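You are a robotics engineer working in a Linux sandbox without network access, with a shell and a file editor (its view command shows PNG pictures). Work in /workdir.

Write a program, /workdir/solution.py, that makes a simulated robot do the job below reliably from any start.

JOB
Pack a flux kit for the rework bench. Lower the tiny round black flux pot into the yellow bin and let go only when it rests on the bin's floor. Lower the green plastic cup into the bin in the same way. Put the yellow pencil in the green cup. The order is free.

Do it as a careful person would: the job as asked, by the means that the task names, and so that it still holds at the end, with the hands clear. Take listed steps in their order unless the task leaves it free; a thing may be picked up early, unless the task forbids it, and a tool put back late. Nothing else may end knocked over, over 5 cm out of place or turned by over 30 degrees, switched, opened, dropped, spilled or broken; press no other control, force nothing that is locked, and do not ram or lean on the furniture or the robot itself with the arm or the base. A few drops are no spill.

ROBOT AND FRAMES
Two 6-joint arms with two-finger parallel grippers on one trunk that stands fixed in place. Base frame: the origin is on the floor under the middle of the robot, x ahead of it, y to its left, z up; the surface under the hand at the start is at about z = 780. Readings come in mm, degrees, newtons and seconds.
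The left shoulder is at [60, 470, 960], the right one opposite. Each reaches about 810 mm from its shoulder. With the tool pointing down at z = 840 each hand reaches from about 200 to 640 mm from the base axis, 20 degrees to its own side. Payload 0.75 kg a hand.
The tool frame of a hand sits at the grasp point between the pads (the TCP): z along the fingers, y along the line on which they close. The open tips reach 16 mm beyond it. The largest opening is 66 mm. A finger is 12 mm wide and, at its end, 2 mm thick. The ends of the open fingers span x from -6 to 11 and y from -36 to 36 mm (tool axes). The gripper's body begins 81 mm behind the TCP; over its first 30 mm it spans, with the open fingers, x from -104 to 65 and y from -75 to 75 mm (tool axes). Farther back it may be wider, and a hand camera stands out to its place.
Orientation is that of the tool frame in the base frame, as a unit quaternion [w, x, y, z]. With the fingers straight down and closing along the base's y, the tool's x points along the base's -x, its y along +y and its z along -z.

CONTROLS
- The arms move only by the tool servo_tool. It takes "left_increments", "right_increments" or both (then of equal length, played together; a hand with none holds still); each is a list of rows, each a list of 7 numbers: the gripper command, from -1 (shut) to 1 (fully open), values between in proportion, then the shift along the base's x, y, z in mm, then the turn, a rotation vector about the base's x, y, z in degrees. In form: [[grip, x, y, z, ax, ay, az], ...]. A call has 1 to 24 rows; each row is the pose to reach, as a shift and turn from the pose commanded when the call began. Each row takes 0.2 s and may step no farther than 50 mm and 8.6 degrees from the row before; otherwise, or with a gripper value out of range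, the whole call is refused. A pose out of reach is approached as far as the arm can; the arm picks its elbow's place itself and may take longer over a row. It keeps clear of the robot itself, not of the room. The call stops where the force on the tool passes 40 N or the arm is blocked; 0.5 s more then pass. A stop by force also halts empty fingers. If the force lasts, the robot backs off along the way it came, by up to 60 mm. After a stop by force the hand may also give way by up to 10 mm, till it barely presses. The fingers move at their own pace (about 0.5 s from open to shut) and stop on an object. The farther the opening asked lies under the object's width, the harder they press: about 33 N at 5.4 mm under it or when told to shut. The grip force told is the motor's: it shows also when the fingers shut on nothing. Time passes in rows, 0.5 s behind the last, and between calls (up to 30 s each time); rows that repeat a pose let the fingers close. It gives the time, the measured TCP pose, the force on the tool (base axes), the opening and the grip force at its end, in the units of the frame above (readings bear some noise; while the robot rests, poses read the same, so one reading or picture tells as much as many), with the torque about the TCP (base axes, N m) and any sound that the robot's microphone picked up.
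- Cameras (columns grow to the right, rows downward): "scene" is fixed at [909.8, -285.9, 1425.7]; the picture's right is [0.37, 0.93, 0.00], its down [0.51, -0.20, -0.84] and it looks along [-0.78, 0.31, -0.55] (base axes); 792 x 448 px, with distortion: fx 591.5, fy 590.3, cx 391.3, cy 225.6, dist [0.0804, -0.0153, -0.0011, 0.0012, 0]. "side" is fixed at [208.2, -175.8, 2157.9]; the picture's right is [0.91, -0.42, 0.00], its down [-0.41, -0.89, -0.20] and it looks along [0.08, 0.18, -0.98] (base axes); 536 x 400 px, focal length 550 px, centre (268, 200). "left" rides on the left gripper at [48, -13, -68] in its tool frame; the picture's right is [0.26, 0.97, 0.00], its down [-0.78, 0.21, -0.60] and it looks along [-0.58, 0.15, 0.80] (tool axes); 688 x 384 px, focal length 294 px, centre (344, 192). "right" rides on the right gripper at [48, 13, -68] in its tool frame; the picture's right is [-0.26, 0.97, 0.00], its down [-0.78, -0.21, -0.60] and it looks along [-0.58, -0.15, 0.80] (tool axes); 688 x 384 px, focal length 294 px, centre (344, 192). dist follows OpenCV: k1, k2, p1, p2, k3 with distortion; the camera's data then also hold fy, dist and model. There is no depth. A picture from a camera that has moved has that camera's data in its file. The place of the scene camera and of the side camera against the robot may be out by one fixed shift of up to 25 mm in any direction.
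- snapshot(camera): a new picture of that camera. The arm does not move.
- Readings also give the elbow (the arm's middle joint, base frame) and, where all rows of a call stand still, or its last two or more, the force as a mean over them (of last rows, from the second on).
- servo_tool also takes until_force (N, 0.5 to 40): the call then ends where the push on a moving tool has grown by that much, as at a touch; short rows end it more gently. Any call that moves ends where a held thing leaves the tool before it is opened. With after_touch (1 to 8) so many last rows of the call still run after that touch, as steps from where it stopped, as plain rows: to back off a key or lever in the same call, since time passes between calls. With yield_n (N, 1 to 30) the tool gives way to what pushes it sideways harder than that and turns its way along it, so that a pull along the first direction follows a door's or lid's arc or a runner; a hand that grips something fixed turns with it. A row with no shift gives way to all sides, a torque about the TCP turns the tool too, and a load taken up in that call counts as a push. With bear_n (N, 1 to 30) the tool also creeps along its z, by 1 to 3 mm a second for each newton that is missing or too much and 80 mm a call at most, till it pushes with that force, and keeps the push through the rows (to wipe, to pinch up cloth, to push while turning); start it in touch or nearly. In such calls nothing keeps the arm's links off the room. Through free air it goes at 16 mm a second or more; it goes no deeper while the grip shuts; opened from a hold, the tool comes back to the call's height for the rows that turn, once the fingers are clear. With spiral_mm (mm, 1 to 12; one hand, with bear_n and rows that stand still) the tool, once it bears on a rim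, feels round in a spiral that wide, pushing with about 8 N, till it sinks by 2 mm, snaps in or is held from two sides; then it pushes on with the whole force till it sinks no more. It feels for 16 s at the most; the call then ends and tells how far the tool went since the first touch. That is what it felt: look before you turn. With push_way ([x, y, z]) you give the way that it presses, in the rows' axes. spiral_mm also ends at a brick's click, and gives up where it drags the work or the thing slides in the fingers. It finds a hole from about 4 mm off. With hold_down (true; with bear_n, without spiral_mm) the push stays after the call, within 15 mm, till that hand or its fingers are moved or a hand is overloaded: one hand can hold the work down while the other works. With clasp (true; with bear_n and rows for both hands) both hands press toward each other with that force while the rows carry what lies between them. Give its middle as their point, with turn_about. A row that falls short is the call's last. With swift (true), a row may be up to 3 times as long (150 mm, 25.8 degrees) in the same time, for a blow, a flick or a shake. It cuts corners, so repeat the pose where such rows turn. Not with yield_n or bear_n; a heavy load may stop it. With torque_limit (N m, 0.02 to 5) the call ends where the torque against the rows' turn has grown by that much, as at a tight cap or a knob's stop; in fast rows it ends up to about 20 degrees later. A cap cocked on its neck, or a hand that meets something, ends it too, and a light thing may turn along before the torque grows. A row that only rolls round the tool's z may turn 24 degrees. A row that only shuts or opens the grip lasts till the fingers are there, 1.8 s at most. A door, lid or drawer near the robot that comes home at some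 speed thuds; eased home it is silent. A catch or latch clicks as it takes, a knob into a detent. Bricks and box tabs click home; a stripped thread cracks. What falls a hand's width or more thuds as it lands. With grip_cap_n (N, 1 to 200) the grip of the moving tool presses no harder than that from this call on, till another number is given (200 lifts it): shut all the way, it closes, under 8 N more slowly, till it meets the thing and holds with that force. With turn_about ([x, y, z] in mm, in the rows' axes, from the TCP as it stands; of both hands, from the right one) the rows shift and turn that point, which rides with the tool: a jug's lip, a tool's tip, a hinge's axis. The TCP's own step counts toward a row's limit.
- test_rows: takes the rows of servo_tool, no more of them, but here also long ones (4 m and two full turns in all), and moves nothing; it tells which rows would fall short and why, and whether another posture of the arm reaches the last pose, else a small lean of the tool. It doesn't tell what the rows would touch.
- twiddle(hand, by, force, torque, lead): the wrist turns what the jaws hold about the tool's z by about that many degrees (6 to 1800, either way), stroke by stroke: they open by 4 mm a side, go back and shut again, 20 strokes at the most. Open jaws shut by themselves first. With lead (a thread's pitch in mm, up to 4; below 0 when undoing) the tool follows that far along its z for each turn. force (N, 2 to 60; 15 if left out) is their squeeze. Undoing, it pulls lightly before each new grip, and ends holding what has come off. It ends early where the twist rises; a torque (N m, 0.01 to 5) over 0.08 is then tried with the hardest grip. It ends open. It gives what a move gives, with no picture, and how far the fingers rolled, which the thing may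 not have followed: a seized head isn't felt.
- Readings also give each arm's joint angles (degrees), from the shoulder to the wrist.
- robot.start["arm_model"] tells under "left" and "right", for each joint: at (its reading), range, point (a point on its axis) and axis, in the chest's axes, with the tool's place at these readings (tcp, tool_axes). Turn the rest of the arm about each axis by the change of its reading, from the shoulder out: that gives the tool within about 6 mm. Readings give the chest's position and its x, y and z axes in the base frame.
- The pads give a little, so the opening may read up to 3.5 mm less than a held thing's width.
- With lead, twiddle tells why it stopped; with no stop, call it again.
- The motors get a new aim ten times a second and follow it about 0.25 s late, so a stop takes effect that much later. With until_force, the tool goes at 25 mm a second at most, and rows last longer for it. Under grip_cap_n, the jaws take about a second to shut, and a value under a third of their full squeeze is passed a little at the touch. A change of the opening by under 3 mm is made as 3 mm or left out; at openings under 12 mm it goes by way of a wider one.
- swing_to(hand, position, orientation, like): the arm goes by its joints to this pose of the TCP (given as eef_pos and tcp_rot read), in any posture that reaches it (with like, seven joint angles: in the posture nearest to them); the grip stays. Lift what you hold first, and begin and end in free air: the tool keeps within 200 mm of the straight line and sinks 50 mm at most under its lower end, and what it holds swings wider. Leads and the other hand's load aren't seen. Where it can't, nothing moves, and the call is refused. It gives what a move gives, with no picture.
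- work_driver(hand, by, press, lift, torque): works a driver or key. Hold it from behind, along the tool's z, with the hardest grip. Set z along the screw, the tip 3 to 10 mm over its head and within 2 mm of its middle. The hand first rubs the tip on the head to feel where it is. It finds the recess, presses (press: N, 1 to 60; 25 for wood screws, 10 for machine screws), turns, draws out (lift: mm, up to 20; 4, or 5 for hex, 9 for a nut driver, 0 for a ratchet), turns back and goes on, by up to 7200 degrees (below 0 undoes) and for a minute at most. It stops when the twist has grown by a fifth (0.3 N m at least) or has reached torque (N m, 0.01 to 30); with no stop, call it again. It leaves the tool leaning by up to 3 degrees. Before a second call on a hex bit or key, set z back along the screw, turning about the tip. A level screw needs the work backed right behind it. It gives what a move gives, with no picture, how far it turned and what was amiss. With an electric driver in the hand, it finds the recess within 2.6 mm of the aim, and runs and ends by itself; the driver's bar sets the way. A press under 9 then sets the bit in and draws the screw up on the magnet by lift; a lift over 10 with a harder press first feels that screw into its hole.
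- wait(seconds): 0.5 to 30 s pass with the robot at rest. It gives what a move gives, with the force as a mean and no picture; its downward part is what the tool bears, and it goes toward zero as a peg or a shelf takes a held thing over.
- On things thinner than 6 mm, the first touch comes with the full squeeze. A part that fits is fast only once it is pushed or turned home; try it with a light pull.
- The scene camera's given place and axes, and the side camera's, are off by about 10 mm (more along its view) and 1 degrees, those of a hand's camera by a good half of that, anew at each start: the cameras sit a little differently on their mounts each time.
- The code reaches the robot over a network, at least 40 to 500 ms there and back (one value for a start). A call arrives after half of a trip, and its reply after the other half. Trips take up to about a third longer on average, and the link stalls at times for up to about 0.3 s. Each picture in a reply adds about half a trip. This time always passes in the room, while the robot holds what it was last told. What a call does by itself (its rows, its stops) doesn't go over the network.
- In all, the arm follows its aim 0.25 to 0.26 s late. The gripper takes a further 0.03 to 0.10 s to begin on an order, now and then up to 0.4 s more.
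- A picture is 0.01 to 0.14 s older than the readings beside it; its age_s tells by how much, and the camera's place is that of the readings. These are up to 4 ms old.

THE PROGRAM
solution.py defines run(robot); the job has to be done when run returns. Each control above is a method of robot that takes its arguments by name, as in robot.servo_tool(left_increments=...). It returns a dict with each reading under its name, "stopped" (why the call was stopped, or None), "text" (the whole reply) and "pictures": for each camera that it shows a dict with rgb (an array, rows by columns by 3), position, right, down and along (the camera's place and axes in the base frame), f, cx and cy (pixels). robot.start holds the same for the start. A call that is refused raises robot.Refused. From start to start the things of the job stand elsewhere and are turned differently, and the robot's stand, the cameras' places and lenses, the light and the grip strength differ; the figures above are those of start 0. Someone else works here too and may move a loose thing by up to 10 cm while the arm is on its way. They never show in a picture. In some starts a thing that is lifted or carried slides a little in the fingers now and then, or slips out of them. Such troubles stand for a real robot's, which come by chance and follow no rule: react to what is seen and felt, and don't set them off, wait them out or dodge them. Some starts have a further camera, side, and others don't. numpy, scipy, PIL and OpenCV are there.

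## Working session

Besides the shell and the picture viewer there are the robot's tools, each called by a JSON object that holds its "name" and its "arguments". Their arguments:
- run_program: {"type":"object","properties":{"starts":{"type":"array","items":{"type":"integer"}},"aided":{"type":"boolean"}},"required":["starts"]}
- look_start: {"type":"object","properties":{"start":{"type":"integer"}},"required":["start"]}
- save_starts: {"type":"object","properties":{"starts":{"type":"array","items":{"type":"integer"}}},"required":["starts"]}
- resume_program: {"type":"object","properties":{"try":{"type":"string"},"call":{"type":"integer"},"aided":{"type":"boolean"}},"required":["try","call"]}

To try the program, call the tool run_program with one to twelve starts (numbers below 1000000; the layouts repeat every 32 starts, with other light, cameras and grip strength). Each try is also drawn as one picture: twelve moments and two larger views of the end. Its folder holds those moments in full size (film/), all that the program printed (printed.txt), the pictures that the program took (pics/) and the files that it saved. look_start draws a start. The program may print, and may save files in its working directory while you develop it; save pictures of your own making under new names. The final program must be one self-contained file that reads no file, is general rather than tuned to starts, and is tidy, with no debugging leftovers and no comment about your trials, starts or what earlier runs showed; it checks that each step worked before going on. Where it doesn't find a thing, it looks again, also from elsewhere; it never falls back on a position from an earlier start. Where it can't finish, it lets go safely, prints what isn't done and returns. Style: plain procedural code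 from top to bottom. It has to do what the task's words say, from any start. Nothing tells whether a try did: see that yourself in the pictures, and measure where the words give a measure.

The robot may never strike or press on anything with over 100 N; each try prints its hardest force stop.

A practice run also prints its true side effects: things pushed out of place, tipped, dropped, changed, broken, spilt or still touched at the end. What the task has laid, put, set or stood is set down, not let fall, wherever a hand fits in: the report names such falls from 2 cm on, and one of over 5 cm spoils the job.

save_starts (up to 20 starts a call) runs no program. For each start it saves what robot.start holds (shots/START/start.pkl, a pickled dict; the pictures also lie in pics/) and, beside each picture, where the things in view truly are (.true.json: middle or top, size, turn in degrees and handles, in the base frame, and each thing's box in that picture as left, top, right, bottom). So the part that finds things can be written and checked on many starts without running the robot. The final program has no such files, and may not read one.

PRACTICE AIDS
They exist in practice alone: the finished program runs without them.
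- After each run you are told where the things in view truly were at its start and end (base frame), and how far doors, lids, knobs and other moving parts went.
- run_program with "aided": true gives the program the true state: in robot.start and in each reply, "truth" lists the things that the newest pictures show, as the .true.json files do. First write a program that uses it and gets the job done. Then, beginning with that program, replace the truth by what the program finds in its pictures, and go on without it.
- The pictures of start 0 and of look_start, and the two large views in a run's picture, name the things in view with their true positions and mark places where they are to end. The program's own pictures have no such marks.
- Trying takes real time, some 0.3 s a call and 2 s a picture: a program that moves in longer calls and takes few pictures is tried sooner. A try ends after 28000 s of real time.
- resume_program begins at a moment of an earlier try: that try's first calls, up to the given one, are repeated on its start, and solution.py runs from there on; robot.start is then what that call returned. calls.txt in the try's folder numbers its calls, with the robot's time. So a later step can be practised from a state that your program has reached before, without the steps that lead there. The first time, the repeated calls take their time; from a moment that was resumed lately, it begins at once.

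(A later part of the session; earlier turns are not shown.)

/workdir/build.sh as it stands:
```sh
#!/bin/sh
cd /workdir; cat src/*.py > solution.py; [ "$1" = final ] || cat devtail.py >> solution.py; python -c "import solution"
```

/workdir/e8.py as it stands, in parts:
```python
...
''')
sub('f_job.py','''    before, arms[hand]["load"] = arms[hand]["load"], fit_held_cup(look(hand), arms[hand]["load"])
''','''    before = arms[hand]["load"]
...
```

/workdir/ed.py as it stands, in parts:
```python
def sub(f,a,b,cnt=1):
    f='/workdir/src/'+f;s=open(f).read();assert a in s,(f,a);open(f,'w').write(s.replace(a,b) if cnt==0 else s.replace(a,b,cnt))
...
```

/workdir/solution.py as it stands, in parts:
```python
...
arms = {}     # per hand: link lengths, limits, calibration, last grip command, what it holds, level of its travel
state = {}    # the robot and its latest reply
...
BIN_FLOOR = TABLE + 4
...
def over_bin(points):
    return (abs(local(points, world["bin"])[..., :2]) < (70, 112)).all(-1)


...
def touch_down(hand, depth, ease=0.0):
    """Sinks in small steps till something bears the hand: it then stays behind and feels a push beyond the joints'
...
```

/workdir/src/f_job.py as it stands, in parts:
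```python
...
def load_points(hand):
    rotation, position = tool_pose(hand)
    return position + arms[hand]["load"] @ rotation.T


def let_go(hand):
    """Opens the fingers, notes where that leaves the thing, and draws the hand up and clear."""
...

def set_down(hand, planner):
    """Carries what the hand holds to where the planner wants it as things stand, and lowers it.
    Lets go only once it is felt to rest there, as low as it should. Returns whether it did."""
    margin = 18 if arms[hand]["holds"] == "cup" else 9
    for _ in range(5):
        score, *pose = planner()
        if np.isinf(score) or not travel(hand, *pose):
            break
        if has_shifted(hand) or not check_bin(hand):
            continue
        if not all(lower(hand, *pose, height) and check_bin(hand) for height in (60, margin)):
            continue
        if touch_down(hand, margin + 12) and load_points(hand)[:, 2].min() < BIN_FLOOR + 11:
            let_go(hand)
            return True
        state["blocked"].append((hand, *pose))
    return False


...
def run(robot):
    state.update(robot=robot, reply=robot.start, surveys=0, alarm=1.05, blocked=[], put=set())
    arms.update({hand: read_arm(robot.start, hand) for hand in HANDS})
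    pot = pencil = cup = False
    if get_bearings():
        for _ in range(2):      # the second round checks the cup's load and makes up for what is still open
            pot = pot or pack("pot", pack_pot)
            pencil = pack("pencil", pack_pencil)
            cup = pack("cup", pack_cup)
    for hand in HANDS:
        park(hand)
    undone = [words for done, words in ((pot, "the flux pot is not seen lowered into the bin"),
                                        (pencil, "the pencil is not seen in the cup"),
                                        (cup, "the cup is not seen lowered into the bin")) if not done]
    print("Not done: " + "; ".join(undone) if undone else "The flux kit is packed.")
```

```bash
cd /workdir && cat src/d_plan.py src/e_move.py
```

```text
# ---------------------------------------------------------------- choosing poses

OPEN = {"pot": 46.0, "pencil": 34.0, "cup": 36.0}       # finger gaps for going round each thing
LOOSE = {"pot": 36.0, "pencil": 15.0, "cup": 24.0}      # and for letting it go
PAD_X = 3.2               # middle of the pads along the tool's x
CAMERA = {"right": np.array([48.0, 13, -68]), "left": np.array([48.0, -13, -68])}       # in the tool frame
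# Boxes of the gripper's body in the tool frame: rail, its top plate, motor, camera housing and its lower corner.
BODY = [(-17, 17, -75, 75, -97, -70), (-30, 30, -35, 35, -97, -90), (-40, 12, -16, 16, -130, -84),
        (-113, -62, -22, 22, -137, -113), (-108, -92, -22, 22, -113, -94)]


def hand_points(hand, gap):
    """Points on the fingers, and points on the rest of the hand, in the tool frame."""
    body = [np.array(list(itertools.product(*(np.linspace(a, b, int((b - a) / 30) + 2)
                                              for a, b in np.reshape(box, (3, 2)))))) for box in BODY]
    ball = unit(np.array([p for p in itertools.product((-1.0, 0, 1), repeat=3) if any(p)]))
    body.append(CAMERA[hand] + [5, 0, -9] + 15 * ball)
    body += [circle(42, z, 10) for z in (-130, -170, -210, -240)]
    return np.vstack([finger_corners(gap, side) for side in (-1, 1)]), np.vstack(body)


def beside_or_above(sideways, upward):
    """Distance from an upright prism, given the distances from its outline and from its top."""
    return np.hypot(np.maximum(sideways, 0), np.maximum(upward, 0)) + np.minimum(np.maximum(sideways, upward), 0)


def clearance(points, into=(), around=("bin", "cup")):
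    """Distance of points from the robot's stand and from the things that they are to go into or around.
    All of these count as solid from their top down, so the way straight up from a clear point is clear too."""
    x, y, z = np.moveaxis(points, -1, 0)
    gaps = [beside_or_above(x - 195, z - 840), beside_or_above(np.hypot(x - 60, abs(y) - 470) - 100, z - 1020)]
    for name in {*into, *around} & set(world):
        u, v, w = np.moveaxis(local(points, world[name]), -1, 0)
        if name == "bin":
            sideways = (np.minimum.reduce([70 - abs(u), v + 112, 100 - v]) if name in into
                        else beside_or_above(abs(u) - 75, abs(v) - 118))
            gaps.append(beside_or_above(sideways, w - 125))
        elif name == "cup":
            inner = np.interp(w, [0, CUP_HEIGHT], [CUP_FOOT, CUP_TOP]) - 2.3
            gaps.append(beside_or_above(inner - np.hypot(u, v) if name in into else np.hypot(u, v) - CUP_TOP,
                                        w - CUP_HEIGHT))
        else:
            gaps.append(beside_or_above(np.hypot(u, v) - POT_RADIUS, w - POT_HEIGHT))
    return np.minimum.reduce(gaps)


def clutter_clearance(points):
    cells = ((points[..., :2] - MAP[0]) / 4)[..., ::-1]
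    return np.minimum.reduce([beside_or_above(sample(image, cells), points[..., 2] - top)
                              for top, image in state["clutter"]])


def raised(rotations, positions, points, level=SAFE):
    """Poses lifted as far as needed for the given tool-frame points to stay above a level."""
    lowest = positions[..., 2] + (rotations[..., 2, :] @ points.T).min(-1)
    return positions + np.maximum(level - lowest, 0)[..., None] * UP


def within_reach(hand, rotations, positions):
    """Poses drawn in towards the shoulder, at the same height, where the arm would be nearly straight."""
    arm = arms[hand]
    wrist = positions - arm["hand"] * rotations[..., 2] - arm["shoulder"]
    most = np.sqrt(np.maximum((arm["upper"] + arm["fore"] - 16) ** 2 - wrist[..., 2:] ** 2, 0))
    level = wrist * [1, 1, 0]
    return positions - unit(level) * np.maximum(np.linalg.norm(level, axis=-1, keepdims=True) - most, 0)


def rate_poses(hand, rotations, positions, gap, load=NOTHING, carried=NOTHING, wanted=18.0, **obstacles):
    """Scores poses by their clearance, up to the wanted one, and by the arm's room to its limits.
    Poses that touch something, or that the arm can't reach from above, score minus infinity."""
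    fingers, body = hand_points(hand, gap)
    points = np.vstack([body, fingers, load])
    above = raised(rotations, positions, np.vstack([points, carried]))
    drawn_in = within_reach(hand, rotations, above)
    room = np.minimum(inverse(hand, rotations, positions)[1],
                      inverse(hand, rotations, drawn_in)[1] + 6 - 0.2 * np.linalg.norm(above - drawn_in, axis=1))
    scores = np.full(len(room), -np.inf)
    fit = np.flatnonzero(room > 8)
    for some in np.array_split(fit, len(fit) // 1000 + 1):
        spots = positions[some, None] + points @ np.swapaxes(rotations[some], 1, 2)
        free = np.minimum(clearance(spots, **obstacles).min(1), 2 * (spots[:, :len(body), 2].min(1) - TABLE - 4))
        scores[some] = np.where(free > 0.2 * wanted, 20 * np.minimum(free / wanted, 1) + 0.01 * free
                                + 0.5 * np.minimum(room[some], 14) + 0.02 * room[some], -np.inf)
        if not obstacles.get("into"):
            scores[some] += 0.8 * np.minimum(clutter_clearance(spots).min(1) - 14, 0)
    return scores


def combinations(*ranges):
    return [axis.ravel() for axis in np.meshgrid(*ranges, indexing="ij")]


def best_of(hand, rotations, positions, scores):
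    """The best of the scored poses as a plan (score, rotation, position), but none that proved to be blocked."""
    for blocked_hand, rotation, position in state["blocked"]:
        alike = (np.linalg.norm(positions - position, axis=1) < 25) & ((rotations * rotation).sum((1, 2)) > 2.9)
        scores = np.where(alike & (blocked_hand == hand), -np.inf, scores)
    best = scores.argmax()
    return scores[best], rotations[best], positions[best]


def pinch_point(rotations, height, tip_gap):
    """The point on the pads' middle line that is at a height over the table when the tips are tip_gap over it."""
    up = rotations[..., 2, :]
    corner = np.minimum(up[..., 0] * FINGER[0, 1], up[..., 0] * FINGER[0, 2]) + up[..., 2] * FINGER[0, 0]
    depth = (corner + height - tip_gap - up[..., 0] * PAD_X) / up[..., 2]
    return np.stack([np.full(depth.shape, PAD_X), np.zeros(depth.shape), depth], -1)


def tcp_for(rotations, point, target):
    """Where the TCP has to be for a point of the tool frame to lie on a target."""
    return target - np.einsum("...ij,...j->...i", rotations, np.broadcast_to(point, rotations.shape[:-1]))


def in_bin(name):
    return name in world and over_bin(world[name][:3])


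def bin_round(name):
    """What a hand has to go into to get at a thing."""
    return ("bin",) if in_bin(name) else ()


def free_spots(near, count, around):
    """The spots of the table next to a point that have room to put something down on for a while.
    They keep farther from the table's edge than any of the things has been seen."""
    x, y = combinations(np.arange(min(place[0] for place in world.values()) + 30, 560, 20), np.arange(-440, 441, 20))
    spots = np.c_[x, y, np.full(len(x), TABLE)]
    crowded = np.minimum(clearance(spots, around=around), clutter_clearance(spots)) < 55
    return spots[np.lexsort([np.linalg.norm(spots - near, axis=1), crowded])[:count]]


def pot_pinch(yaw, pitch, feet):
    rotations = facing(yaw, pitch)
    return rotations, tcp_for(rotations, pinch_point(rotations, 14, 8.5), feet + 14 * UP)


def plan_pot_pick(hand, pitch):
    poses = pot_pinch(np.arange(0, 360, 5), pitch, world["pot"][:3])
    return best_of(hand, *poses, rate_poses(hand, *poses, OPEN["pot"], into=bin_round("pot")))


def plan_pot_set(hand, pitch):
    """Where to set the pot down in the bin: away from where the cup will best go."""
    yaw, u, v = combinations(np.arange(0, 360, 10), np.arange(-48, 49, 4.0), np.arange(-36, 25, 10.0))
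    feet = placed(np.c_[u, v, np.full(len(u), BIN_FLOOR - TABLE)], world["bin"])
    poses = pot_pinch(world["bin"][3] + yaw, pitch, feet)
    scores = rate_poses(hand, *poses, OPEN["pot"], into=("bin",))
    return best_of(hand, *poses, scores + 0.01 * (np.linalg.norm(feet - arms["left"]["shoulder"], axis=1) - 650))


def pencil_pinch(way, pitch, spots, roll=0.0):
    """Poses with the tips on the table at spots under the pencil, the hand leaning back from the given way."""
    rotations = turn("z", way + 180 * (pitch > 0)) @ turn("x", roll) @ facing(0, pitch)
    corner = np.stack(np.broadcast_arrays(np.interp(pitch, [-15, 15], FINGER[0, [2, 1]]), 0, FINGER[0, 0]), -1)
    return rotations, tcp_for(rotations, corner, spots)


def plan_pencil_pick(hand):
    """A grip near one end with the hand leaning along the pencil, so that it can be stood nearly upright.
    The more the hand leans, and the nearer the end it holds, the deeper the pencil reaches into the cup."""
    by_point, pitch = combinations([0, 1], [-50, -45, -40, 35, 40])
    way = world["pencil"][3] + 180 * by_point
    spots = world["pencil"][:3] - heading(way) * (PENCIL_LENGTH / 2 - 10 - 2 * by_point)[:, None]
    poses = pencil_pinch(way, pitch, spots)
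    scores = rate_poses(hand, *poses, OPEN["pencil"], wanted=14)
    return best_of(hand, *poses, scores + 0.4 * (abs(pitch) - 50) - 3 * by_point)


def plan_pencil_move(hand):
    """Plans to take the pencil in whatever way there is room for, and to lay it where the leaning grip has room."""
    spots = free_spots(world["pencil"][:3], 60, ("bin", "cup", "pot"))
    ways, spot = combinations(np.arange(0, 360, 20), np.arange(len(spots)))
    spots = spots[spot]
    later = (rate_poses(hand, *pencil_pinch(ways, -50, spots - 32 * heading(ways)), OPEN["pencil"])
             - 0.01 * np.linalg.norm(spots - world["pencil"][:3], axis=1))
    flip, pitch, roll, along = combinations([0, 180], range(-45, 31, 15), range(-16, 17, 8), range(-26, 27, 13))
    way = world["pencil"][3]
    takes = pencil_pinch(way + flip, pitch, world["pencil"][:3] + along[:, None] * heading(way), roll)
    awkward = 0.05 * abs(pitch) + 0.1 * abs(along) + 0.3 * abs(roll)
    take = best_of(hand, *takes, rate_poses(hand, *takes, OPEN["pencil"], wanted=14) - awkward)
    k = np.linalg.norm(takes[1] - take[2], axis=1).argmin()
    lays = pencil_pinch(ways + flip[k], pitch[k], spots + along[k] * heading(ways), roll[k])
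    lay = best_of(hand, *lays, (rate_poses(hand, *lays, OPEN["pencil"]) + later) / 2)
    return min(take[0], lay[0]), take, lay


def plan_pencil_set(hand, ends):
    """A pose that stands the pencil, whose ends are given in the tool frame, as deep in the cup as the fingers fit.
    From a cup's height above it, the fingers must not hide the cup's rim from the camera."""
    yaw, lean, aside, drop = combinations(np.arange(0, 360, 15), [12, 16, 20, 24, 28], [10, 14, 18, 22],
                                          np.arange(2, 30, 3.0))
    span = ends[1] - ends[0]
    side = np.sign(-span[0])
    rotations = facing(yaw, np.degrees(np.arctan2(-span[0], span[2])) - side * lean)
    ahead = side * (np.linalg.norm(span) * np.sin(np.radians(lean)) - aside)
    spots = world["cup"][:3] + heading(yaw) * ahead[:, None] + (CUP_FLOOR + drop)[:, None] * UP
    positions = tcp_for(rotations, ends[1], spots)
    scores = rate_poses(hand, rotations, positions, LOOSE["pencil"], pencil_points(ends), wanted=6,
                        into=("cup", *bin_round("cup")))
    sight = np.einsum("ni,nij->nj", world["cup"][:3] - positions, rotations) - CAMERA[hand]
    hidden = np.maximum(-0.58 - sight[:, 0] / sight[:, 2], 0)
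    return best_of(hand, rotations, positions, scores - 0.8 * drop - 80 * hidden)


def rim_pinch(pitch, side):
    """The cup's points in the tool frame when the fingers pinch its wall squarely, just under the rim."""
    slope = np.degrees(np.arctan2(CUP_TOP - CUP_FOOT, CUP_HEIGHT))
    rotation = turn("x", -side * slope) @ facing(0, pitch)
    spot = np.array([0, side * (CUP_TOP - 2.3), CUP_HEIGHT - 10])
    return (SHAPES["cup"][0] - tcp_for(rotation, pinch_point(rotation, 12, 0), spot)) @ rotation


def stood(load, yaw, feet):
    """Poses that stand a cup, given by its points in the tool frame, upright on the feet."""
    foot = load[:24].mean(0)
    axis = unit(load[24:].mean(0) - foot)
    ahead = unit(np.cross([0, 1, 0], axis))
    rotations = turn("z", yaw) @ np.array([ahead, np.cross(axis, ahead), axis])
    return rotations, tcp_for(rotations, foot, feet)


def plan_cup_pick(hand, load):
    poses = stood(load, np.arange(0, 360, 10), world["cup"][:3])
    return best_of(hand, *poses, rate_poses(hand, *poses, OPEN["cup"], carried=load, into=bin_round("cup"),
                                            around=("bin",)))


def plan_cup_set(hand, load):
    yaw, u, v = combinations(np.arange(0, 360, 15), np.arange(-20, 21, 10.0), np.arange(-60, 51, 10.0))
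    feet = placed(np.c_[u, v, np.full(len(u), BIN_FLOOR - TABLE)], world["bin"])
    poses = stood(load, yaw, feet)
    scores = rate_poses(hand, *poses, LOOSE["cup"], load, wanted=24, into=("bin",), around=("pot",))
    if in_bin("pot"):
        scores[np.linalg.norm(feet - world["pot"][:3], axis=1) < CUP_FOOT + POT_RADIUS] = -np.inf
    return best_of(hand, *poses, scores)


def plan_cup_move(hand, load):
    """Where to stand the cup on the table so that the other hand can take it from there too."""
    shoulder = arms[other_hand(hand)]["shoulder"]
    spots = free_spots(shoulder, 400, ("bin", "pot"))
    yaw, spot = combinations(np.arange(0, 360, 30), np.arange(len(spots)))
    poses = stood(load, yaw, spots[spot])
    scores = rate_poses(hand, *poses, OPEN["cup"], load, wanted=28, around=("bin",))
    return best_of(hand, *poses, scores - 0.1 * np.maximum(np.linalg.norm(spots - shoulder, axis=1)[spot] - 540, 0))


def plan_look(hand, target, earlier):
    """A pose from which the hand's camera sees a spot from above, from another side than in the earlier views."""
    yaw, pitch = combinations(np.arange(0, 360, 15), [-30, -15, 0, 15])
    rotations = facing(yaw, pitch)
    sight = rotations @ unit(np.array([-0.3, -0.008 * CAMERA[hand][1], 1.0]))
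    eyes = target - sight * ((SAFE + 110 + 25 * (len(earlier) % 3) - target[2]) / -sight[:, 2])[:, None]
    positions = tcp_for(rotations, CAMERA[hand], eyes)
    scores = rate_poses(hand, rotations, positions, MAX_GAP) - 25 * (1 + sight[:, 2])
    if (abs(local(target, world["bin"])[:2]) > (75, 118)).any():
        ray = target - sight[:, None] * np.linspace(25, 160, 10)[:, None]
        scores += 0.5 * np.minimum(clearance(ray, around=("bin",)).min(1) - 25, 0)
    for view in earlier:
        scores -= 8 * np.maximum(rotations[:, :2, 0] @ view["tool"][0][:2, 0], 0)
    return best_of(hand, rotations, positions, scores)


# ---------------------------------------------------------------- moving

HELD = {"pot": (14.0, 24.0), "pencil": (3.0, 9.5), "cup": (0.7, 12.0)}      # finger gaps that each thing leaves
SQUEEZE = {"pot": 200, "pencil": 12, "cup": 200}       # caps on the grip force; a hard grip would flip the pencil away


def play(hand, steps, **options):
    """One call with rows of shifts and turns. Returns whether it ran to its end."""
    rows = np.c_[np.full(len(steps), arms[hand]["grip"]), steps]
    try:
        state["reply"] = state["robot"].servo_tool(**{hand + "_increments": np.round(rows, 3).tolist()}, **options)
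    except state["robot"].Refused:
        return False
    return not state["reply"]["stopped"]


def servo(hand, rotations, positions):
    """Leads the tool through true poses. The rows count from where it is read to be, which makes up for its sag."""
    rotation, position = forward(hand, inverse(hand, rotations, positions)[0] - arms[hand]["offsets"])
    now_rotation, now_position = read_pose(hand)
    turns = Rotation.from_matrix(rotation @ now_rotation.T).as_rotvec(degrees=True)
    return play(hand, np.c_[position - now_position, turns])


def set_gap(hand, gap, **options):
    arms[hand]["grip"] = 2 * gap / MAX_GAP - 1
    play(hand, np.zeros((2, 6)), **options)


def has_lost(hand):
    """Whether the fingers are no longer held apart by the thing that the hand should hold."""
    name = arms[hand]["holds"]
    return name is not None and finger_gap(hand) < HELD[name][0]


def overhead(hand, rotations, positions):
    """Poses lifted so that the hand and its load pass over the things on the table."""
    points = np.vstack([*hand_points(hand, MAX_GAP), arms[hand]["load"]])
    return within_reach(hand, rotations, raised(rotations, positions, points, arms[hand]["level"]))


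def path(hand, start, goal, pace, high):
    """Row poses on the line between two poses. The tool turns the way its joints allow, about the upright if it can."""
    share = np.linspace(0, 1, 161)[:, None]
    first, last = inverse(hand, *start)[0], inverse(hand, *goal)[0]
    by_joints = forward(hand, first + share * (last - first))[0]
    swing = np.degrees(np.unwrap(np.arctan2(by_joints[:, 1, 1], by_joints[:, 0, 1])))
    swing -= swing[0]
    rest = Rotation.from_matrix(start[0].T @ turn("z", -swing[-1]) @ goal[0]).as_rotvec()
    upright = turn("z", share[:, 0] * swing[-1]) @ start[0] @ Rotation.from_rotvec(share * rest).as_matrix()
    for rotations in (upright, by_joints):
        positions = (overhead if high else within_reach)(hand, rotations, start[1] + share * (goal[1] - start[1]))
        positions += np.maximum(1 - 10 * share, 0) * (start[1] - positions[0])
        room = inverse(hand, rotations, positions)[1]
        if room.min() > min(room[0], room[-1], 4) - 2:
            break
    turned = Rotation.from_matrix(rotations[1:] @ np.swapaxes(rotations[:-1], 1, 2)).magnitude()
    shifted = np.linalg.norm(np.diff(positions, axis=0), axis=1)
    rows = np.r_[0, np.cumsum(np.maximum(shifted / pace, np.degrees(turned) / (pace / 5.5)) + 1e-6)]
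    picks = np.searchsorted(rows, np.linspace(0, rows[-1], int(np.ceil(rows[-1])) + 1)[1:] - 1e-9)
    return rotations[picks], positions[picks]


def glide(hand, rotation, position, pace=30.0, high=False):
    """Moves to a pose by pace mm a row. Returns whether nothing stopped it."""
    for _ in range(8):
        rotations, positions = path(hand, tool_pose(hand), (rotation, position), pace, high)
        if len(positions) <= 24:
            return servo(hand, rotations, positions)
        if not servo(hand, rotations[:20], positions[:20]):
            break
    return False


def rise(hand):
    """Goes straight up till the hand and its load are clear of all things."""
    rotation, position = tool_pose(hand)
    above = overhead(hand, rotation, position)
    for _ in range(3):
        if tool_pose(hand)[1][2] < above[2] - 8:
            glide(hand, rotation, above + 12 * UP, 20.0)


def travel(hand, rotation, position):
    """Goes up, and then over to above a pose. Returns False where it is stopped twice or loses its load."""
    for pace in (25.0 if arms[hand]["holds"] else 30.0, 15.0):
        rise(hand)
        if has_lost(hand):
            break
        if glide(hand, rotation, overhead(hand, rotation, position), pace, True):
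            return not has_lost(hand)
    return False


def upward_force(hand):
    return state["reply"][hand + "_contact_force"][2]


def lower(hand, rotation, position, height):
    """Goes down to a height over a pose in ever shorter stages, each of which corrects the one before.
    Returns False where something is in the way."""
    for stage in [h for h in (150, 125, 100, 80, 60, 45, 30, 18, 10, 4) if h > height + 2] + [height] * 3:
        goal = position + stage * UP
        if tool_pose(hand)[1][2] - goal[2] > (1.5 if stage < 15 else 5):
            free = glide(hand, rotation, goal, float(np.clip(stage / 4, 5, 15)))
            if has_lost(hand):
                return False
            if not free or (tool_pose(hand)[1][2] - goal[2] > 3 and upward_force(hand) > 15):
                state["blocked"].append((hand, rotation, position))
                return False
    return True


def touch_down(hand, depth, ease=0.0):
    """Sinks in small steps till something bears the hand: it then stays behind and feels a push beyond the joints'
    friction. Takes back the steps that it stayed behind, and by ease more. Returns whether it came to rest so."""
    heights = [tool_pose(hand)[1][2]]
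    while heights[0] - heights[-1] < depth and len(heights) < depth + 8:
        if not play(hand, [[0, 0, -1.5, 0, 0, 0]]) or has_lost(hand):
            break
        heights.append(tool_pose(hand)[1][2])
        sunk = heights[-4:][0] - heights[-1]
        if len(heights) > 3 and upward_force(hand) - 1.5 * sunk > 8.7:
            play(hand, [[0, 0, 4.5 - sunk + ease, 0, 0, 0]])
            return True
    return False


def look(hand):
    """Takes a picture with a hand's camera once the arm has come to rest."""
    state["reply"] = state["robot"].wait(seconds=0.5)
    return make_view(hand, state["robot"].snapshot(camera=hand)["pictures"][hand])


def mirrored(hand, x, y, z, yaw, pitch, roll):
    """A pose given for the right hand, or its mirror image for the left."""
    side = 1 if hand == "right" else -1
    return facing(side * yaw, pitch, side * roll), np.array([x, side * y, z], float)


PARK = (280, -470, 1120, 80, -35, 0)      # out of the other arm's way, with the bin in sight
SURVEY = [(250, -380, 1050, 0, 22, 0), (420, -380, 1060, 25, 18, -15), (330, -330, 1000, 80, -8, 0),
          (470, -230, 1040, 115, 5, 10), (330, -60, 1030, 40, -18, 0), (280, -130, 1080, 0, 10, 0),
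          (400, -130, 1030, -35, 12, 12), (300, -250, 1000, -55, -15, -5), (270, -270, 1010, 10, -22, 10)]


def park(hand):
    arms[hand]["level"] = SAFE
    rotation, position = mirrored(hand, *PARK)
    if arms[hand]["holds"]:
        rotations = turn("z", np.arange(0, 360, 30)) @ tool_pose(hand)[0]
        rotation = rotations[inverse(hand, rotations, position)[1].argmax()]
    if np.linalg.norm(tool_pose(hand)[1] - position) > 40:
        travel(hand, rotation, position)


def survey():
    """Each hand in turn pictures its half of the table from many sides, a little differently each time."""
    views, change = [], np.array([20, 0, 0, 15, 0, 0]) * (0, 1, -1)[state["surveys"] % 3]
    state["surveys"] += 1
    for hand in HANDS:
        park(other_hand(hand))
        for pose in SURVEY:
            travel(hand, *mirrored(hand, *(pose + change)))
            views.append(look(hand))
    return views
```

```bash
cd /workdir && cat devtail.py dev.py ed.py ev.py t80.py t79.py; ls; ls tries | tail -30
```

```text
# ---- development logging
import pickle as _pickle, time as _time, copy as _copy
_notes=[];_seen=[]
class _Spy:
    def __init__(s, robot):
        s.r=robot; s.start=robot.start; s.Refused=robot.Refused; s.log=[('start',{},robot.start)]
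    def __getattr__(s,name):
        def call(**kw):
            try: out=getattr(s.r,name)(**kw)
            except s.r.Refused as e:
                s.log.append((name,kw,'REFUSED '+str(e))); raise
            s.log.append((name,kw,out)); return out
        return call
def _small(x):
    if isinstance(x,dict) and 'rgb' in x: return 'view%d'%x.setdefault('n',len(_seen)-1) if 'n' in x or not _seen.append(0) else ''
    if isinstance(x,(list,tuple)): return [_small(y) for y in x]
    if callable(x): return 'fn'
    return _copy.deepcopy(x)
_depth=[0]
def _wrap(name):
    f=globals()[name]
    def g(*a,**k):
        n={'f':name,'a':_small(a),'k':_small(list(k.items())),'c0':len(state['spy'].log),'d':_depth[0]};_notes.append(n);t=_time.process_time()
        _depth[0]+=1
        try: r=f(*a,**k)
        finally: _depth[0]-=1
        n.update(r=_small(r),c1=len(state['spy'].log),cpu=_time.process_time()-t,world=_copy.deepcopy(world),debug=state.pop('debug',None))
        if a and isinstance(a[0],str) and a[0] in HANDS and not name.startswith('plan_'):
            n.update(pose=tool_pose(a[0]),gap=finger_gap(a[0]),force=state['reply'][a[0]+'_contact_force'],load=arms[a[0]]['load'],stopped=state['reply'].get('stopped'))
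        return r
    globals()[name]=g
import inspect as _inspect
_names=list(globals())
for _n in ['calibrate','glide','rise','travel','lower','touch_down','set_gap','look','survey','fit_edges','fit_held_cup','fit_held_pencil','bin_has_moved','pencil_in_cup']+[n for n in _names if n.startswith('plan_') and n!='plan_look']+[n for n in _names[_names.index('survey')+1:] if not n.startswith('_') and n not in('run','note','load_points','best_grip') and _inspect.isfunction(globals()[n])]: _wrap(_n)
_run=run
def run(robot):
    spy=_Spy(robot); state['spy']=spy
    try: _run(spy)
    finally:
        _pickle.dump(spy.log,open('log.pkl','wb'))
        _pickle.dump({'arms':arms,'world':world,'notes':_notes,'clutter':state.get('clutter')},open('end.pkl','wb'))
import glob,pickle,time,sys,json
for _f in sorted(glob.glob('/workdir/src/*.py')): exec(compile(open(_f).read(),_f,'exec'))
views=[]
np.set_printoptions(precision=2,suppress=True,linewidth=200)
def load_old(run):
    L=pickle.load(open(run+'/log.pkl','rb'));st=L[0][1];views.clear();world.clear()
    for h in HANDS: arms[h]=read_arm(st,h)
    for tag,d in L:
        if tag=='snap':
            for h in HANDS:
                if h in d['pictures']:
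                    state['reply']=d['reading'];views.append(make_view(h,d['pictures'][h]))
    return L
def tile(ims,cols,out='v/a.png',scale=1):
    ims=[cv2.resize(i,None,fx=scale,fy=scale,interpolation=cv2.INTER_AREA if scale<1 else cv2.INTER_CUBIC) if scale!=1 else i for i in ims]
    ims=[np.dstack([i]*3) if i.ndim==2 else i for i in ims]
    h=max(i.shape[0] for i in ims);w=max(i.shape[1] for i in ims);rows=(len(ims)+cols-1)//cols
    M=np.zeros((rows*h,cols*w,3),np.uint8)
    for k,i in enumerate(ims): M[k//cols*h:k//cols*h+i.shape[0],k%cols*w:k%cols*w+i.shape[1]]=i
    cv2.imwrite(out,M[...,::-1])
def load(run):
    L=pickle.load(open(run+'/log.pkl','rb'));st=L[0][2];views.clear();world.clear()
    for h in HANDS: arms[h]=read_arm(st,h)
    state['reply']=st
    for k,(name,kw,d) in enumerate(L):
        if isinstance(d,str): continue
        if name=='snapshot':
            if kw['camera'] in HANDS: views.append(make_view(kw['camera'],d['pictures'][kw['camera']])); views[-1]['call']=k
        elif 'left_eef_pos' in d: state['reply']=d
    return L
def truth(s):
    T={}
    for f in glob.glob(f'/workdir/shots/{int(s)%32}/pics/*.true.json'):
        for t in json.load(open(f))['things']: T.setdefault(t['name'],t)
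    return T
def loadc(s):
    cal={}
    for f in ('calA.pkl','calB.pkl'): cal.update(pickle.load(open('/workdir/'+f,'rb')))
    L=load(f'/workdir/runs/006_start{s}')
    for h in HANDS: arms[h]['offsets'],arms[h]['mount']=cal[(s,h)]
    for v in views: place_view(v)
    return L
STARTS=(0,1,2,5,6,9,12,14,16,18)
def loadn(run):
    """a run of the job program, with its calibration"""
    run=run if '/' in run else '/workdir/runs/'+run
    L=load(run);E=pickle.load(open(run+'/end.pkl','rb'))
    for h in HANDS: arms[h].update(offsets=E['arms'][h]['offsets'],mount=E['arms'][h]['mount'])
    for v in views:
        place_view(v)
        v['truth']={t['name']:t for t in (L[v['call']][2].get('truth') or [])} if not isinstance(L[v['call']][2].get('truth'),dict) else {t['name']:t for t in L[v['call']][2]['truth']['things']}
    state['clutter']=E['clutter'];state['blocked']=[]
    return L,E
def ang(R):
    return np.round(Rotation.from_matrix(R@np.diag([-1.,1,-1])).as_euler('ZYX',degrees=True)).astype(int).tolist()
def sub(f,a,b,cnt=1):
    f='/workdir/src/'+f;s=open(f).read();assert a in s,(f,a);open(f,'w').write(s.replace(a,b) if cnt==0 else s.replace(a,b,cnt))
def cut(f,a,b,new):
    f='/workdir/src/'+f;s=open(f).read();i=s.index(a);j=s.index(b,i) if b else len(s);open(f,'w').write(s[:i]+new+s[j:])
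# notable true events of aided runs: things that move while not held, or slide in the hand; failed steps
from dev import *
def events(run):
    L=pickle.load(open(run+'/log.pkl','rb'));E=pickle.load(open(run+'/end.pkl','rb'))
    arms.update(E['arms']);last={};out=[];prev=None;N=E['notes']
    def where(k):
        return '/'.join(n['f'] for n in N if n['c0']<=k<n.get('c1',1e9) and n['f'] not in('glide','pack'))
    for n in N:
        if n['f']=='calibrate': out.append((0,f"calib {n['r']}")) if n['r']<400 else 0
        elif n['f']=='bin_has_moved':
            if n.get('r'): out.append((n['c0'],f"bin_has_moved {n['debug']}"))
        elif n['f']=='has_shifted':
            if n.get('r'): out.append((n['c0'],'cup SHIFTED'))
        elif 'c1' not in n: out.append((n['c0'],'UNFINISHED '+n['f']))
        elif (n['r'] is False or n['r'] is np.False_ or (n['r'] is None and n['f'] in('fit_edges','approach','locate'))) and n['f'] not in('glide','pack_pencil','pack_cup','pack_pot','give_up','move_pencil','take','approach','has_shifted','find') and not(n['f']=='is_packed' and n['c0']==n['c1']):
            out.append((n['c0'],f"FAIL {n['f']} {[a for a in n['a'] if isinstance(a,str)]} {np.round(np.hstack(n['debug']),2) if n['debug'] and n['f'] in('fit_edges','pencil_in_cup') else ''}"))
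        if n['f']=='lower' and n.get('r') and n['a'][3]<20:
            e=n['pose'][1]-n['a'][2]-UP*n['a'][3]
            if np.hypot(*e[:2])>3.5 or abs(e[2])>4.5: out.append((n['c1']-1,f"{where(n['c0'])} h={n['a'][3]} err {e.round(1)}"))
    for k,(name,kw,d) in enumerate(L):
        if isinstance(d,str): out.append((k,d[:150]));continue
        if 'left_eef_pos' not in d: continue
        state['reply']=d
        if d.get('stopped'): out.append((k,f"{where(k)} STOP {d['stopped'][:110]}"))
        snd=[l for l in d.get('text','').split('\n') if 'sound' in l or 'heard' in l]
        if snd: out.append((k,f"{snd}"))
        T=d.get('truth') or [];T=T['things'] if isinstance(T,dict) else T
        for t in T:
            nm=t['name'].split()[-1]
            if t['name'] not in('parts bin','flux pot','plastic cup','pencil','glue box'): continue
            c=np.array(t['centre']);rel={h:(c-tool_pose(h)[1])@tool_pose(h)[0] for h in HANDS}
            held=[h for h in HANDS if np.linalg.norm(rel[h])<90 and finger_gap(h)<23 and not(nm=='cup' and 'pack_pencil' in where(k)) and not(nm=='pencil' and c[2]>815 and ('pack_cup' in where(k) or 'let_go' in where(k))) and nm not in('bin','box') and (nm=='pot')==(finger_gap(h)>15.5)]
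            if nm in last:
                c0,rel0,held0,t0,k0,R0=last[nm]
                if held and held0:
                    h=held[0];turned=np.degrees(Rotation.from_matrix(tool_pose(h)[0]@R0[h].T).magnitude())
                    if np.linalg.norm(rel[h]-rel0[h])>4+0.25*turned or abs(t['tilt']-t0['tilt'])>8+turned and nm!='pencil': out.append((k,f"{where(k)}: {nm} in hand {rel0[h].round()}->{rel[h].round()} tilt {t0['tilt']}->{t['tilt']} gap {finger_gap(h)}"))
                elif nm=='pencil' and c[2]>815 and ('pack_cup' in where(k) or np.linalg.norm(c-c0)<19): pass
                elif nm=='cup' and 'take/set_gap' in where(k) and np.linalg.norm(c-c0)<9 and t['tilt']<10: pass
                elif nm=='pencil' and 'put_in_cup/let_go' in where(k) and abs(c[2]-820)<4 and c0[2]<850: pass
                elif np.linalg.norm(c-c0)>(9 if nm=='cup' and 'let_go' in where(k) else 2.5) or abs(c[2]-c0[2])>3.5 or abs(t['tilt']-t0['tilt'])>8 and nm!='pencil':
                    out.append((k,f"{where(k)}: {nm} {c0.astype(int).tolist()}->{c.astype(int).tolist()} yaw {t0['yaw']:.0f}->{t['yaw']:.0f} tilt {t0['tilt']}->{t['tilt']}"+(f' (last seen {k0})' if k-k0>2 else '')))
            last[nm]=(c,rel,held,t,k,{h:tool_pose(h)[0] for h in HANDS})
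    return [f'  {k} {s}' for k,s in sorted(out,key=lambda x:x[0])]
for r in sys.argv[1:]:
    for run in sorted(glob.glob('/workdir/runs/'+r)):
        print('\n'.join([run.split('/')[-1]]+events(run)))
from dev import *
from multiprocessing import Pool
def job(run):
    L=pickle.load(open(run+'/log.pkl','rb'));E=pickle.load(open(run+'/end.pkl','rb'));arms.update(E['arms']);N=E['notes'];out=[]
    for n in N:
        if n['f']!='take' or n['a'][1]!='cup' or not n['r']: continue
        hand=n['a'][0];g=[m for m in N if m['f']=='set_gap' and n['c0']<=m['c0']<n['c1'] and m['a'][1]==0][0];seq=[]
        for j in range(g['c1']-1,len(L)):
            nm,kw,d=L[j]
            if isinstance(d,str) or nm=='snapshot': continue
            if nm=='servo_tool' and hand+'_increments' in kw and kw[hand+'_increments'][0][0]>-1: break
            state['reply']=d;R,p=tool_pose(hand);T=d.get('truth') or [];T=T['things'] if isinstance(T,dict) else T
            t=next((t for t in T if t['name']=='plastic cup'),None)
            w='/'.join(m['f'] for m in N if m['c0']<=j<m.get('c1',1e9) and m['f'] in('rise','travel','lower','touch_down'))
            if t: seq.append((j,w,round(d['time']-L[g['c1']-1][2]['time']),t['tilt'],int(t['centre'][2]),(t['centre']-p)@R))
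        s=''
        for a,b in zip(seq,seq[1:]):
            if np.linalg.norm(a[5]-b[5])>6: s+=f' | {b[0]} {b[1]} {b[2]}s z{b[4]} d{(b[5]-a[5]).round()} tilt {a[3]}->{b[3]}'
        sh=[m['c0'] for m in N if m['f']=='has_shifted' and m['r'] and seq[0][0]<=m['c0']<=seq[-1][0]]
        if s or seq[-1][3]>7: out.append(f"{run.split('/')[-1]} end tilt {seq[-1][3]} shifted {sh}{s}")
    return out
with Pool(2) as p: print('\n'.join(sum(p.map(job,sorted(glob.glob('/workdir/runs/02[0123567]_*')),1),[])))
from dev import *
from multiprocessing import Pool
def job(run):
    L=pickle.load(open(run+'/log.pkl','rb'));E=pickle.load(open(run+'/end.pkl','rb'));arms.update(E['arms']);N=E['notes'];out=[]
    for n in N:
        if n['f']!='take' or n['a'][1]!='pot' or not n['r']: continue
        hand=n['a'][0];g=[m for m in N if m['f']=='set_gap' and n['c0']<=m['c0']<n['c1'] and m['a'][1]==0][0];seq=[]
        for j in range(g['c1']-1,len(L)):
            nm,kw,d=L[j]
            if isinstance(d,str) or nm=='snapshot': continue
            if nm=='servo_tool' and hand+'_increments' in kw and kw[hand+'_increments'][0][0]>-1: break
            state['reply']=d;R,p=tool_pose(hand);T=d.get('truth') or [];T=T['things'] if isinstance(T,dict) else T
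            t=next((t for t in T if t['name']=='flux pot'),None)
            if t: seq.append([j,t['centre'][2]-p[2],*((t['centre']-p)@R),finger_gap(hand),(p+finger_corners(20,1)@R.T)[:,2].min()-BIN_FLOOR,(p+n['load']@R.T)[:,2].min()-BIN_FLOOR])
        out.append((run.split('/')[-1],ang(g['pose'][0])[1],np.array(seq)))
    return out
with Pool(2) as p: R=sum(p.map(job,sorted(glob.glob('/workdir/runs/02[0123567]_*')),1),[])
print('dz at grip',np.percentile([r[2][0,1] for r in R],[0,10,50,90,100]),'tips at rest',np.sort([r[2][-1,-2] for r in R]).round(1),'load',np.sort([r[2][-1,-1] for r in R]).round(1))
for r in R:
    s=r[2];d=np.diff(s[:,1])
    if abs(s[-1,1]-s[0,1])>3: k=abs(d).argmax();print(r[0],r[1],'dz',s[0,1].round(1),s[-1,1].round(1),'jump at',s[k+1,0]-s[0,0],s[k,2:6],s[k+1,2:6],'tips',s[-1,-2].round(1))
a.txt
b.txt
ba.py
ba2.py
bak
build.sh
cache
cache2
cal0.pkl
calA.pkl
calB.pkl
camerr.py
col.pkl
dev.py
devtail.py
e1.py
e2.py
e3.py
e4.py
e5.py
e6.py
e7.py
e8.py
ed.py
ev.py
exptail.py
exptail2.py
exptail3.py
fing.pkl
fit1.py
fit2.py
fit3.py
fit4.py
fit5.py
geo.py
head.py
held.pkl
held2.pkl
heldp.pkl
heldp2.pkl
kin.py
lag.py
mont.py
pics
potc.pkl
potd.pkl
rel.pkl
runs
shots
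show.py
slips.pkl
solution.py
src
start0
summ.py
t1.py
t10.py
t11.py
t12.py
t13.py
t14.py
t15.py
t16.py
t17.py
t18.py
t19.py
t2.py
t20.py
t21.py
t22.py
t23.py
t24.py
t25.py
t25b.py
t26.py
t27.py
t28.py
t29.py
t3.py
t30.py
t31.py
t32.py
t33.py
t34.py
t35.py
t36.py
t37.py
t38.py
t39.py
t4.py
t40.py
t41.py
t42.py
t43.py
t44.py
t45.py
t46.py
t47.py
t48.py
t49.py
t5.py
t50.py
t51.py
t52.py
t53.py
t54.py
t55.py
t56.py
t57.py
t58.py
t59.py
t6.py
t60.py
t61.py
t62.py
t63.py
t64.py
t65.py
t66.py
t67.py
t68.py
t69.py
t7.py
t70.py
t71.py
t72.py
t73.py
t74.py
t75.py
t76.py
t77.py
t78.py
t79.py
t8.py
t80.py
t9.py
td.py
tl.py
tr.py
v
w0.pkl
w1.pkl
w12.pkl
w14.pkl
w16.pkl
w18.pkl
w2.pkl
w5.pkl
w6.pkl
w9.pklls: cannot access 'tries': No such file or directory
```

```bash
cd /workdir && cat > /tmp/e.py <<'EOF'
from ed import *
sub('f_job.py','''def set_down(hand, planner):
''','''def rests_on_tips(hand):
    """Whether the hand came to rest so low in the bin that the pot must have slid up and the fingertips bear it."""
    points = load_points(hand)
    too_low = arms[hand]["holds"] == "pot" and over_bin(points[0]) and points[:, 2].min() < state["floor"] - 3.5
    if too_low:
        state["floor"] = points[:, 2].min()      # if a fresh grip feels it there too, the floor truly is that low
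    return too_low


def set_down(hand, planner):
''')
sub('f_job.py','''        if touch_down(hand, margin + 12) and load_points(hand)[:, 2].min() < BIN_FLOOR + 11:
            let_go(hand)
''','''        if touch_down(hand, margin + 12) and load_points(hand)[:, 2].min() < BIN_FLOOR + 11:
            if rests_on_tips(hand):
                break
            let_go(hand)
''')
sub('f_job.py','alarm=1.05, blocked','alarm=1.05, floor=BIN_FLOOR, blocked')
sub('d_plan.py','They keep farther from the table\'s edge than any of the things has been seen.','They lie farther from the table\'s near edge than the nearest of the things does.')
EOF
PYTHONPATH=. python /tmp/e.py && ./build.sh && awk 'length>120' solution.py | head -3; python t80.py; cat t77.py
```

```text
    if isinstance(x,dict) and 'rgb' in x: return 'view%d'%x.setdefault('n',len(_seen)-1) if 'n' in x or not _seen.append(0) else ''
        n={'f':name,'a':_small(a),'k':_small(list(k.items())),'c0':len(state['spy'].log),'d':_depth[0]};_notes.append(n);t=_time.process_time()
        n.update(r=_small(r),c1=len(state['spy'].log),cpu=_time.process_time()-t,world=_copy.deepcopy(world),debug=state.pop('debug',None))
020_start40 end tilt 8 shifted [288] | 286 rise 2s z969 d[-10.  -2.  13.] tilt 4->13
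020_start42 end tilt 4 shifted [] | 229 travel 13s z1027 d[12. -1. -4.] tilt 3->6 | 230 travel 17s z1003 d[ -1. -10.   2.] tilt 6->6
020_start44 end tilt 2 shifted [] | 217 travel 10s z997 d[ 8. -4.  6.] tilt 0->3
020_start44 end tilt 5 shifted [] | 280 travel 12s z1011 d[12. -9. -3.] tilt 2->5 | 281 travel 17s z1009 d[ -7. -13.   4.] tilt 5->5
020_start45 end tilt 7 shifted [] | 218 travel 13s z1024 d[ 0. -9.  3.] tilt 7->9
020_start47 end tilt 1 shifted [266] | 264 rise 2s z977 d[-7.  2.  6.] tilt 3->7
020_start48 end tilt 4 shifted [] | 214 travel 12s z996 d[-1. -8.  2.] tilt 1->3
020_start50 end tilt 24 shifted [334]
021_start64 end tilt 5 shifted [] | 295 travel 13s z1005 d[-18.  49.  11.] tilt 1->4 | 296 travel 15s z993 d[-32.  -4.   8.] tilt 4->3 | 311 travel/rise 34s z971 d[ 2. -7.  5.] tilt 9->4 | 313 travel 37s z993 d[19.  9. -7.] tilt 2->2 | 330 travel/rise 56s z977 d[-1. -3.  5.] tilt 5->1 | 332 travel 61s z987 d[ 36. -17. -12.] tilt 3->3 | 349 travel 86s z1011 d[-62.   1.  22.] tilt 1->6 | 366 travel 106s z999 d[ 4.  5. -1.] tilt 6->4
021_start65 end tilt 6 shifted [] | 213 rise 3s z972 d[-6. -1.  6.] tilt 3->6
021_start68 end tilt 3 shifted [227] | 226 rise 2s z986 d[-6.  0. 11.] tilt 7->13
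021_start69 end tilt 5 shifted [] | 236 travel 13s z989 d[ 7. -8. -5.] tilt 6->4
021_start71 end tilt 1 shifted [240, 245] | 238 rise 3s z955 d[-2. -5. 15.] tilt 2->6 | 244 travel 12s z1003 d[8. 8. 6.] tilt 9->5
021_start74 end tilt 3 shifted [] | 222 travel 15s z1025 d[ 8.  0. -3.] tilt 2->6 | 223 travel 19s z1005 d[ 1. -8.  1.] tilt 6->5
022_start100 end tilt 4 shifted [457] | 456 travel 14s z1001 d[-4.  5.  5.] tilt 4->14
022_start76 end tilt 3 shifted [] | 284 travel 13s z991 d[13. -9. -3.] tilt 1->4 | 285 travel 18s z1008 d[ -8. -13.   3.] tilt 4->4
022_start77 end tilt 5 shifted [] | 220 travel 11s z1026 d[-3.  6.  5.] tilt 8->7
022_start80 end tilt 2 shifted [] | 216 travel 14s z994 d[ 0. -7.  2.] tilt 1->2
023_start100 end tilt 9 shifted []
023_start101 end tilt 3 shifted [] | 299 travel 12s z983 d[  9. -12.  -4.] tilt 8->4
023_start103 end tilt 6 shifted [] | 375 travel 12s z1014 d[-1.  6.  1.] tilt 3->8
023_start106 end tilt 4 shifted [] | 221 travel 13s z1025 d[ 9.  0. -3.] tilt 3->6 | 222 travel 18s z1006 d[  0. -10.   1.] tilt 6->5
023_start69 end tilt 6 shifted [] | 236 travel 12s z984 d[  7. -10.  -4.] tilt 8->5
023_start99 end tilt 7 shifted [] | 222 travel 12s z1007 d[-4.  4.  3.] tilt 5->9
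025_start55 end tilt 1 shifted [] | 216 travel 11s z992 d[-5. -5.  1.] tilt 2->1
026_start55 end tilt 3 shifted [] | 222 travel 11s z993 d[-5. -4. -0.] tilt 2->2
026_start62 end tilt 7 shifted [] | 222 travel 12s z995 d[-2. -5.  8.] tilt 9->6
027_start133 end tilt 6 shifted [] | 218 travel 15s z986 d[ 3. 14. -2.] tilt 8->8
027_start143 end tilt 2 shifted [308, 313] | 317 travel 28s z1007 d[-7. -0.  5.] tilt 10->5 | 318 travel 33s z994 d[-2. -6.  1.] tilt 5->3
027_start145 end tilt 4 shifted [] | 302 travel 13s z1007 d[-0.  8. -0.] tilt 2->4
027_start84 end tilt 8 shifted [283] | 281 rise 3s z981 d[-5. -1.  9.] tilt 8->12
from dev import *
from multiprocessing import Pool
def job(run):
    L=pickle.load(open(run+'/log.pkl','rb'));E=pickle.load(open(run+'/end.pkl','rb'));arms.update(E['arms']);N=E['notes'];out=[]
    for n in N:
        if n['f']!='set_down' or not n['r']: continue
        par=[m['f'] for m in N if m['c0']<=n['c0']<m.get('c1',0) and m['f'] in('pack_pot','pack_cup')]
        if not par: continue
        name={'pack_pot':'flux pot','pack_cup':'plastic cup'}[par[0]];hand=n['a'][0]
        td=[m for m in N if m['f']=='touch_down' and n['c0']<=m['c0']<n['c1']][-1]
        def tr(k):
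            T=L[k][2].get('truth') or [];T=T['things'] if isinstance(T,dict) else T
            return next((t for t in T if t['name']==name),None)
        k=td['c1']-1;seq=[]
        for j in range(max(k-5,td['c0']),k+2):
            t=tr(j);state['reply']=L[j][2]
            seq.append((t['centre'][2] if t else np.nan,t['tilt'] if t else np.nan,tool_pose(hand)[1][2],upward_force(hand),L[j][1][hand+'_increments'][0][3] if hand+'_increments' in L[j][1] else 0))
        out.append((run.split('/')[-1],name,np.array(seq)))
    return out
with Pool(2) as p: R=sum(p.map(job,sorted(glob.glob('/workdir/runs/02[0123567]_*')),1),[])
pickle.dump(R,open('rel.pkl','wb'))
for name in('flux pot','plastic cup'):
    S=[r for r in R if r[1]==name];h=np.array([r[2][-2,0]-r[2][-1,0] for r in S]);h0=np.array([r[2][-3,0]-r[2][-1,0] for r in S])
    print(name,len(S),'nan',np.isnan(h).sum(),'drop',np.nanpercentile(h,[0,50,75,90,95,100]),'before ease',np.nanpercentile(h0,[0,50,75,90,95,100]),'tilt',np.nanpercentile([r[2][-2,1] for r in S],[50,90,100]))
    for r in sorted(S,key=lambda r:-np.nan_to_num(r[2][-2,0]-r[2][-1,0]))[:7]: print(' ',r[0],'z',r[2][:,0]-r[2][-1,0],'tilt',r[2][-2,1],'tool',r[2][:,2]-r[2][-3,2],'F',r[2][:,3],'back',r[2][-2,4])
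```

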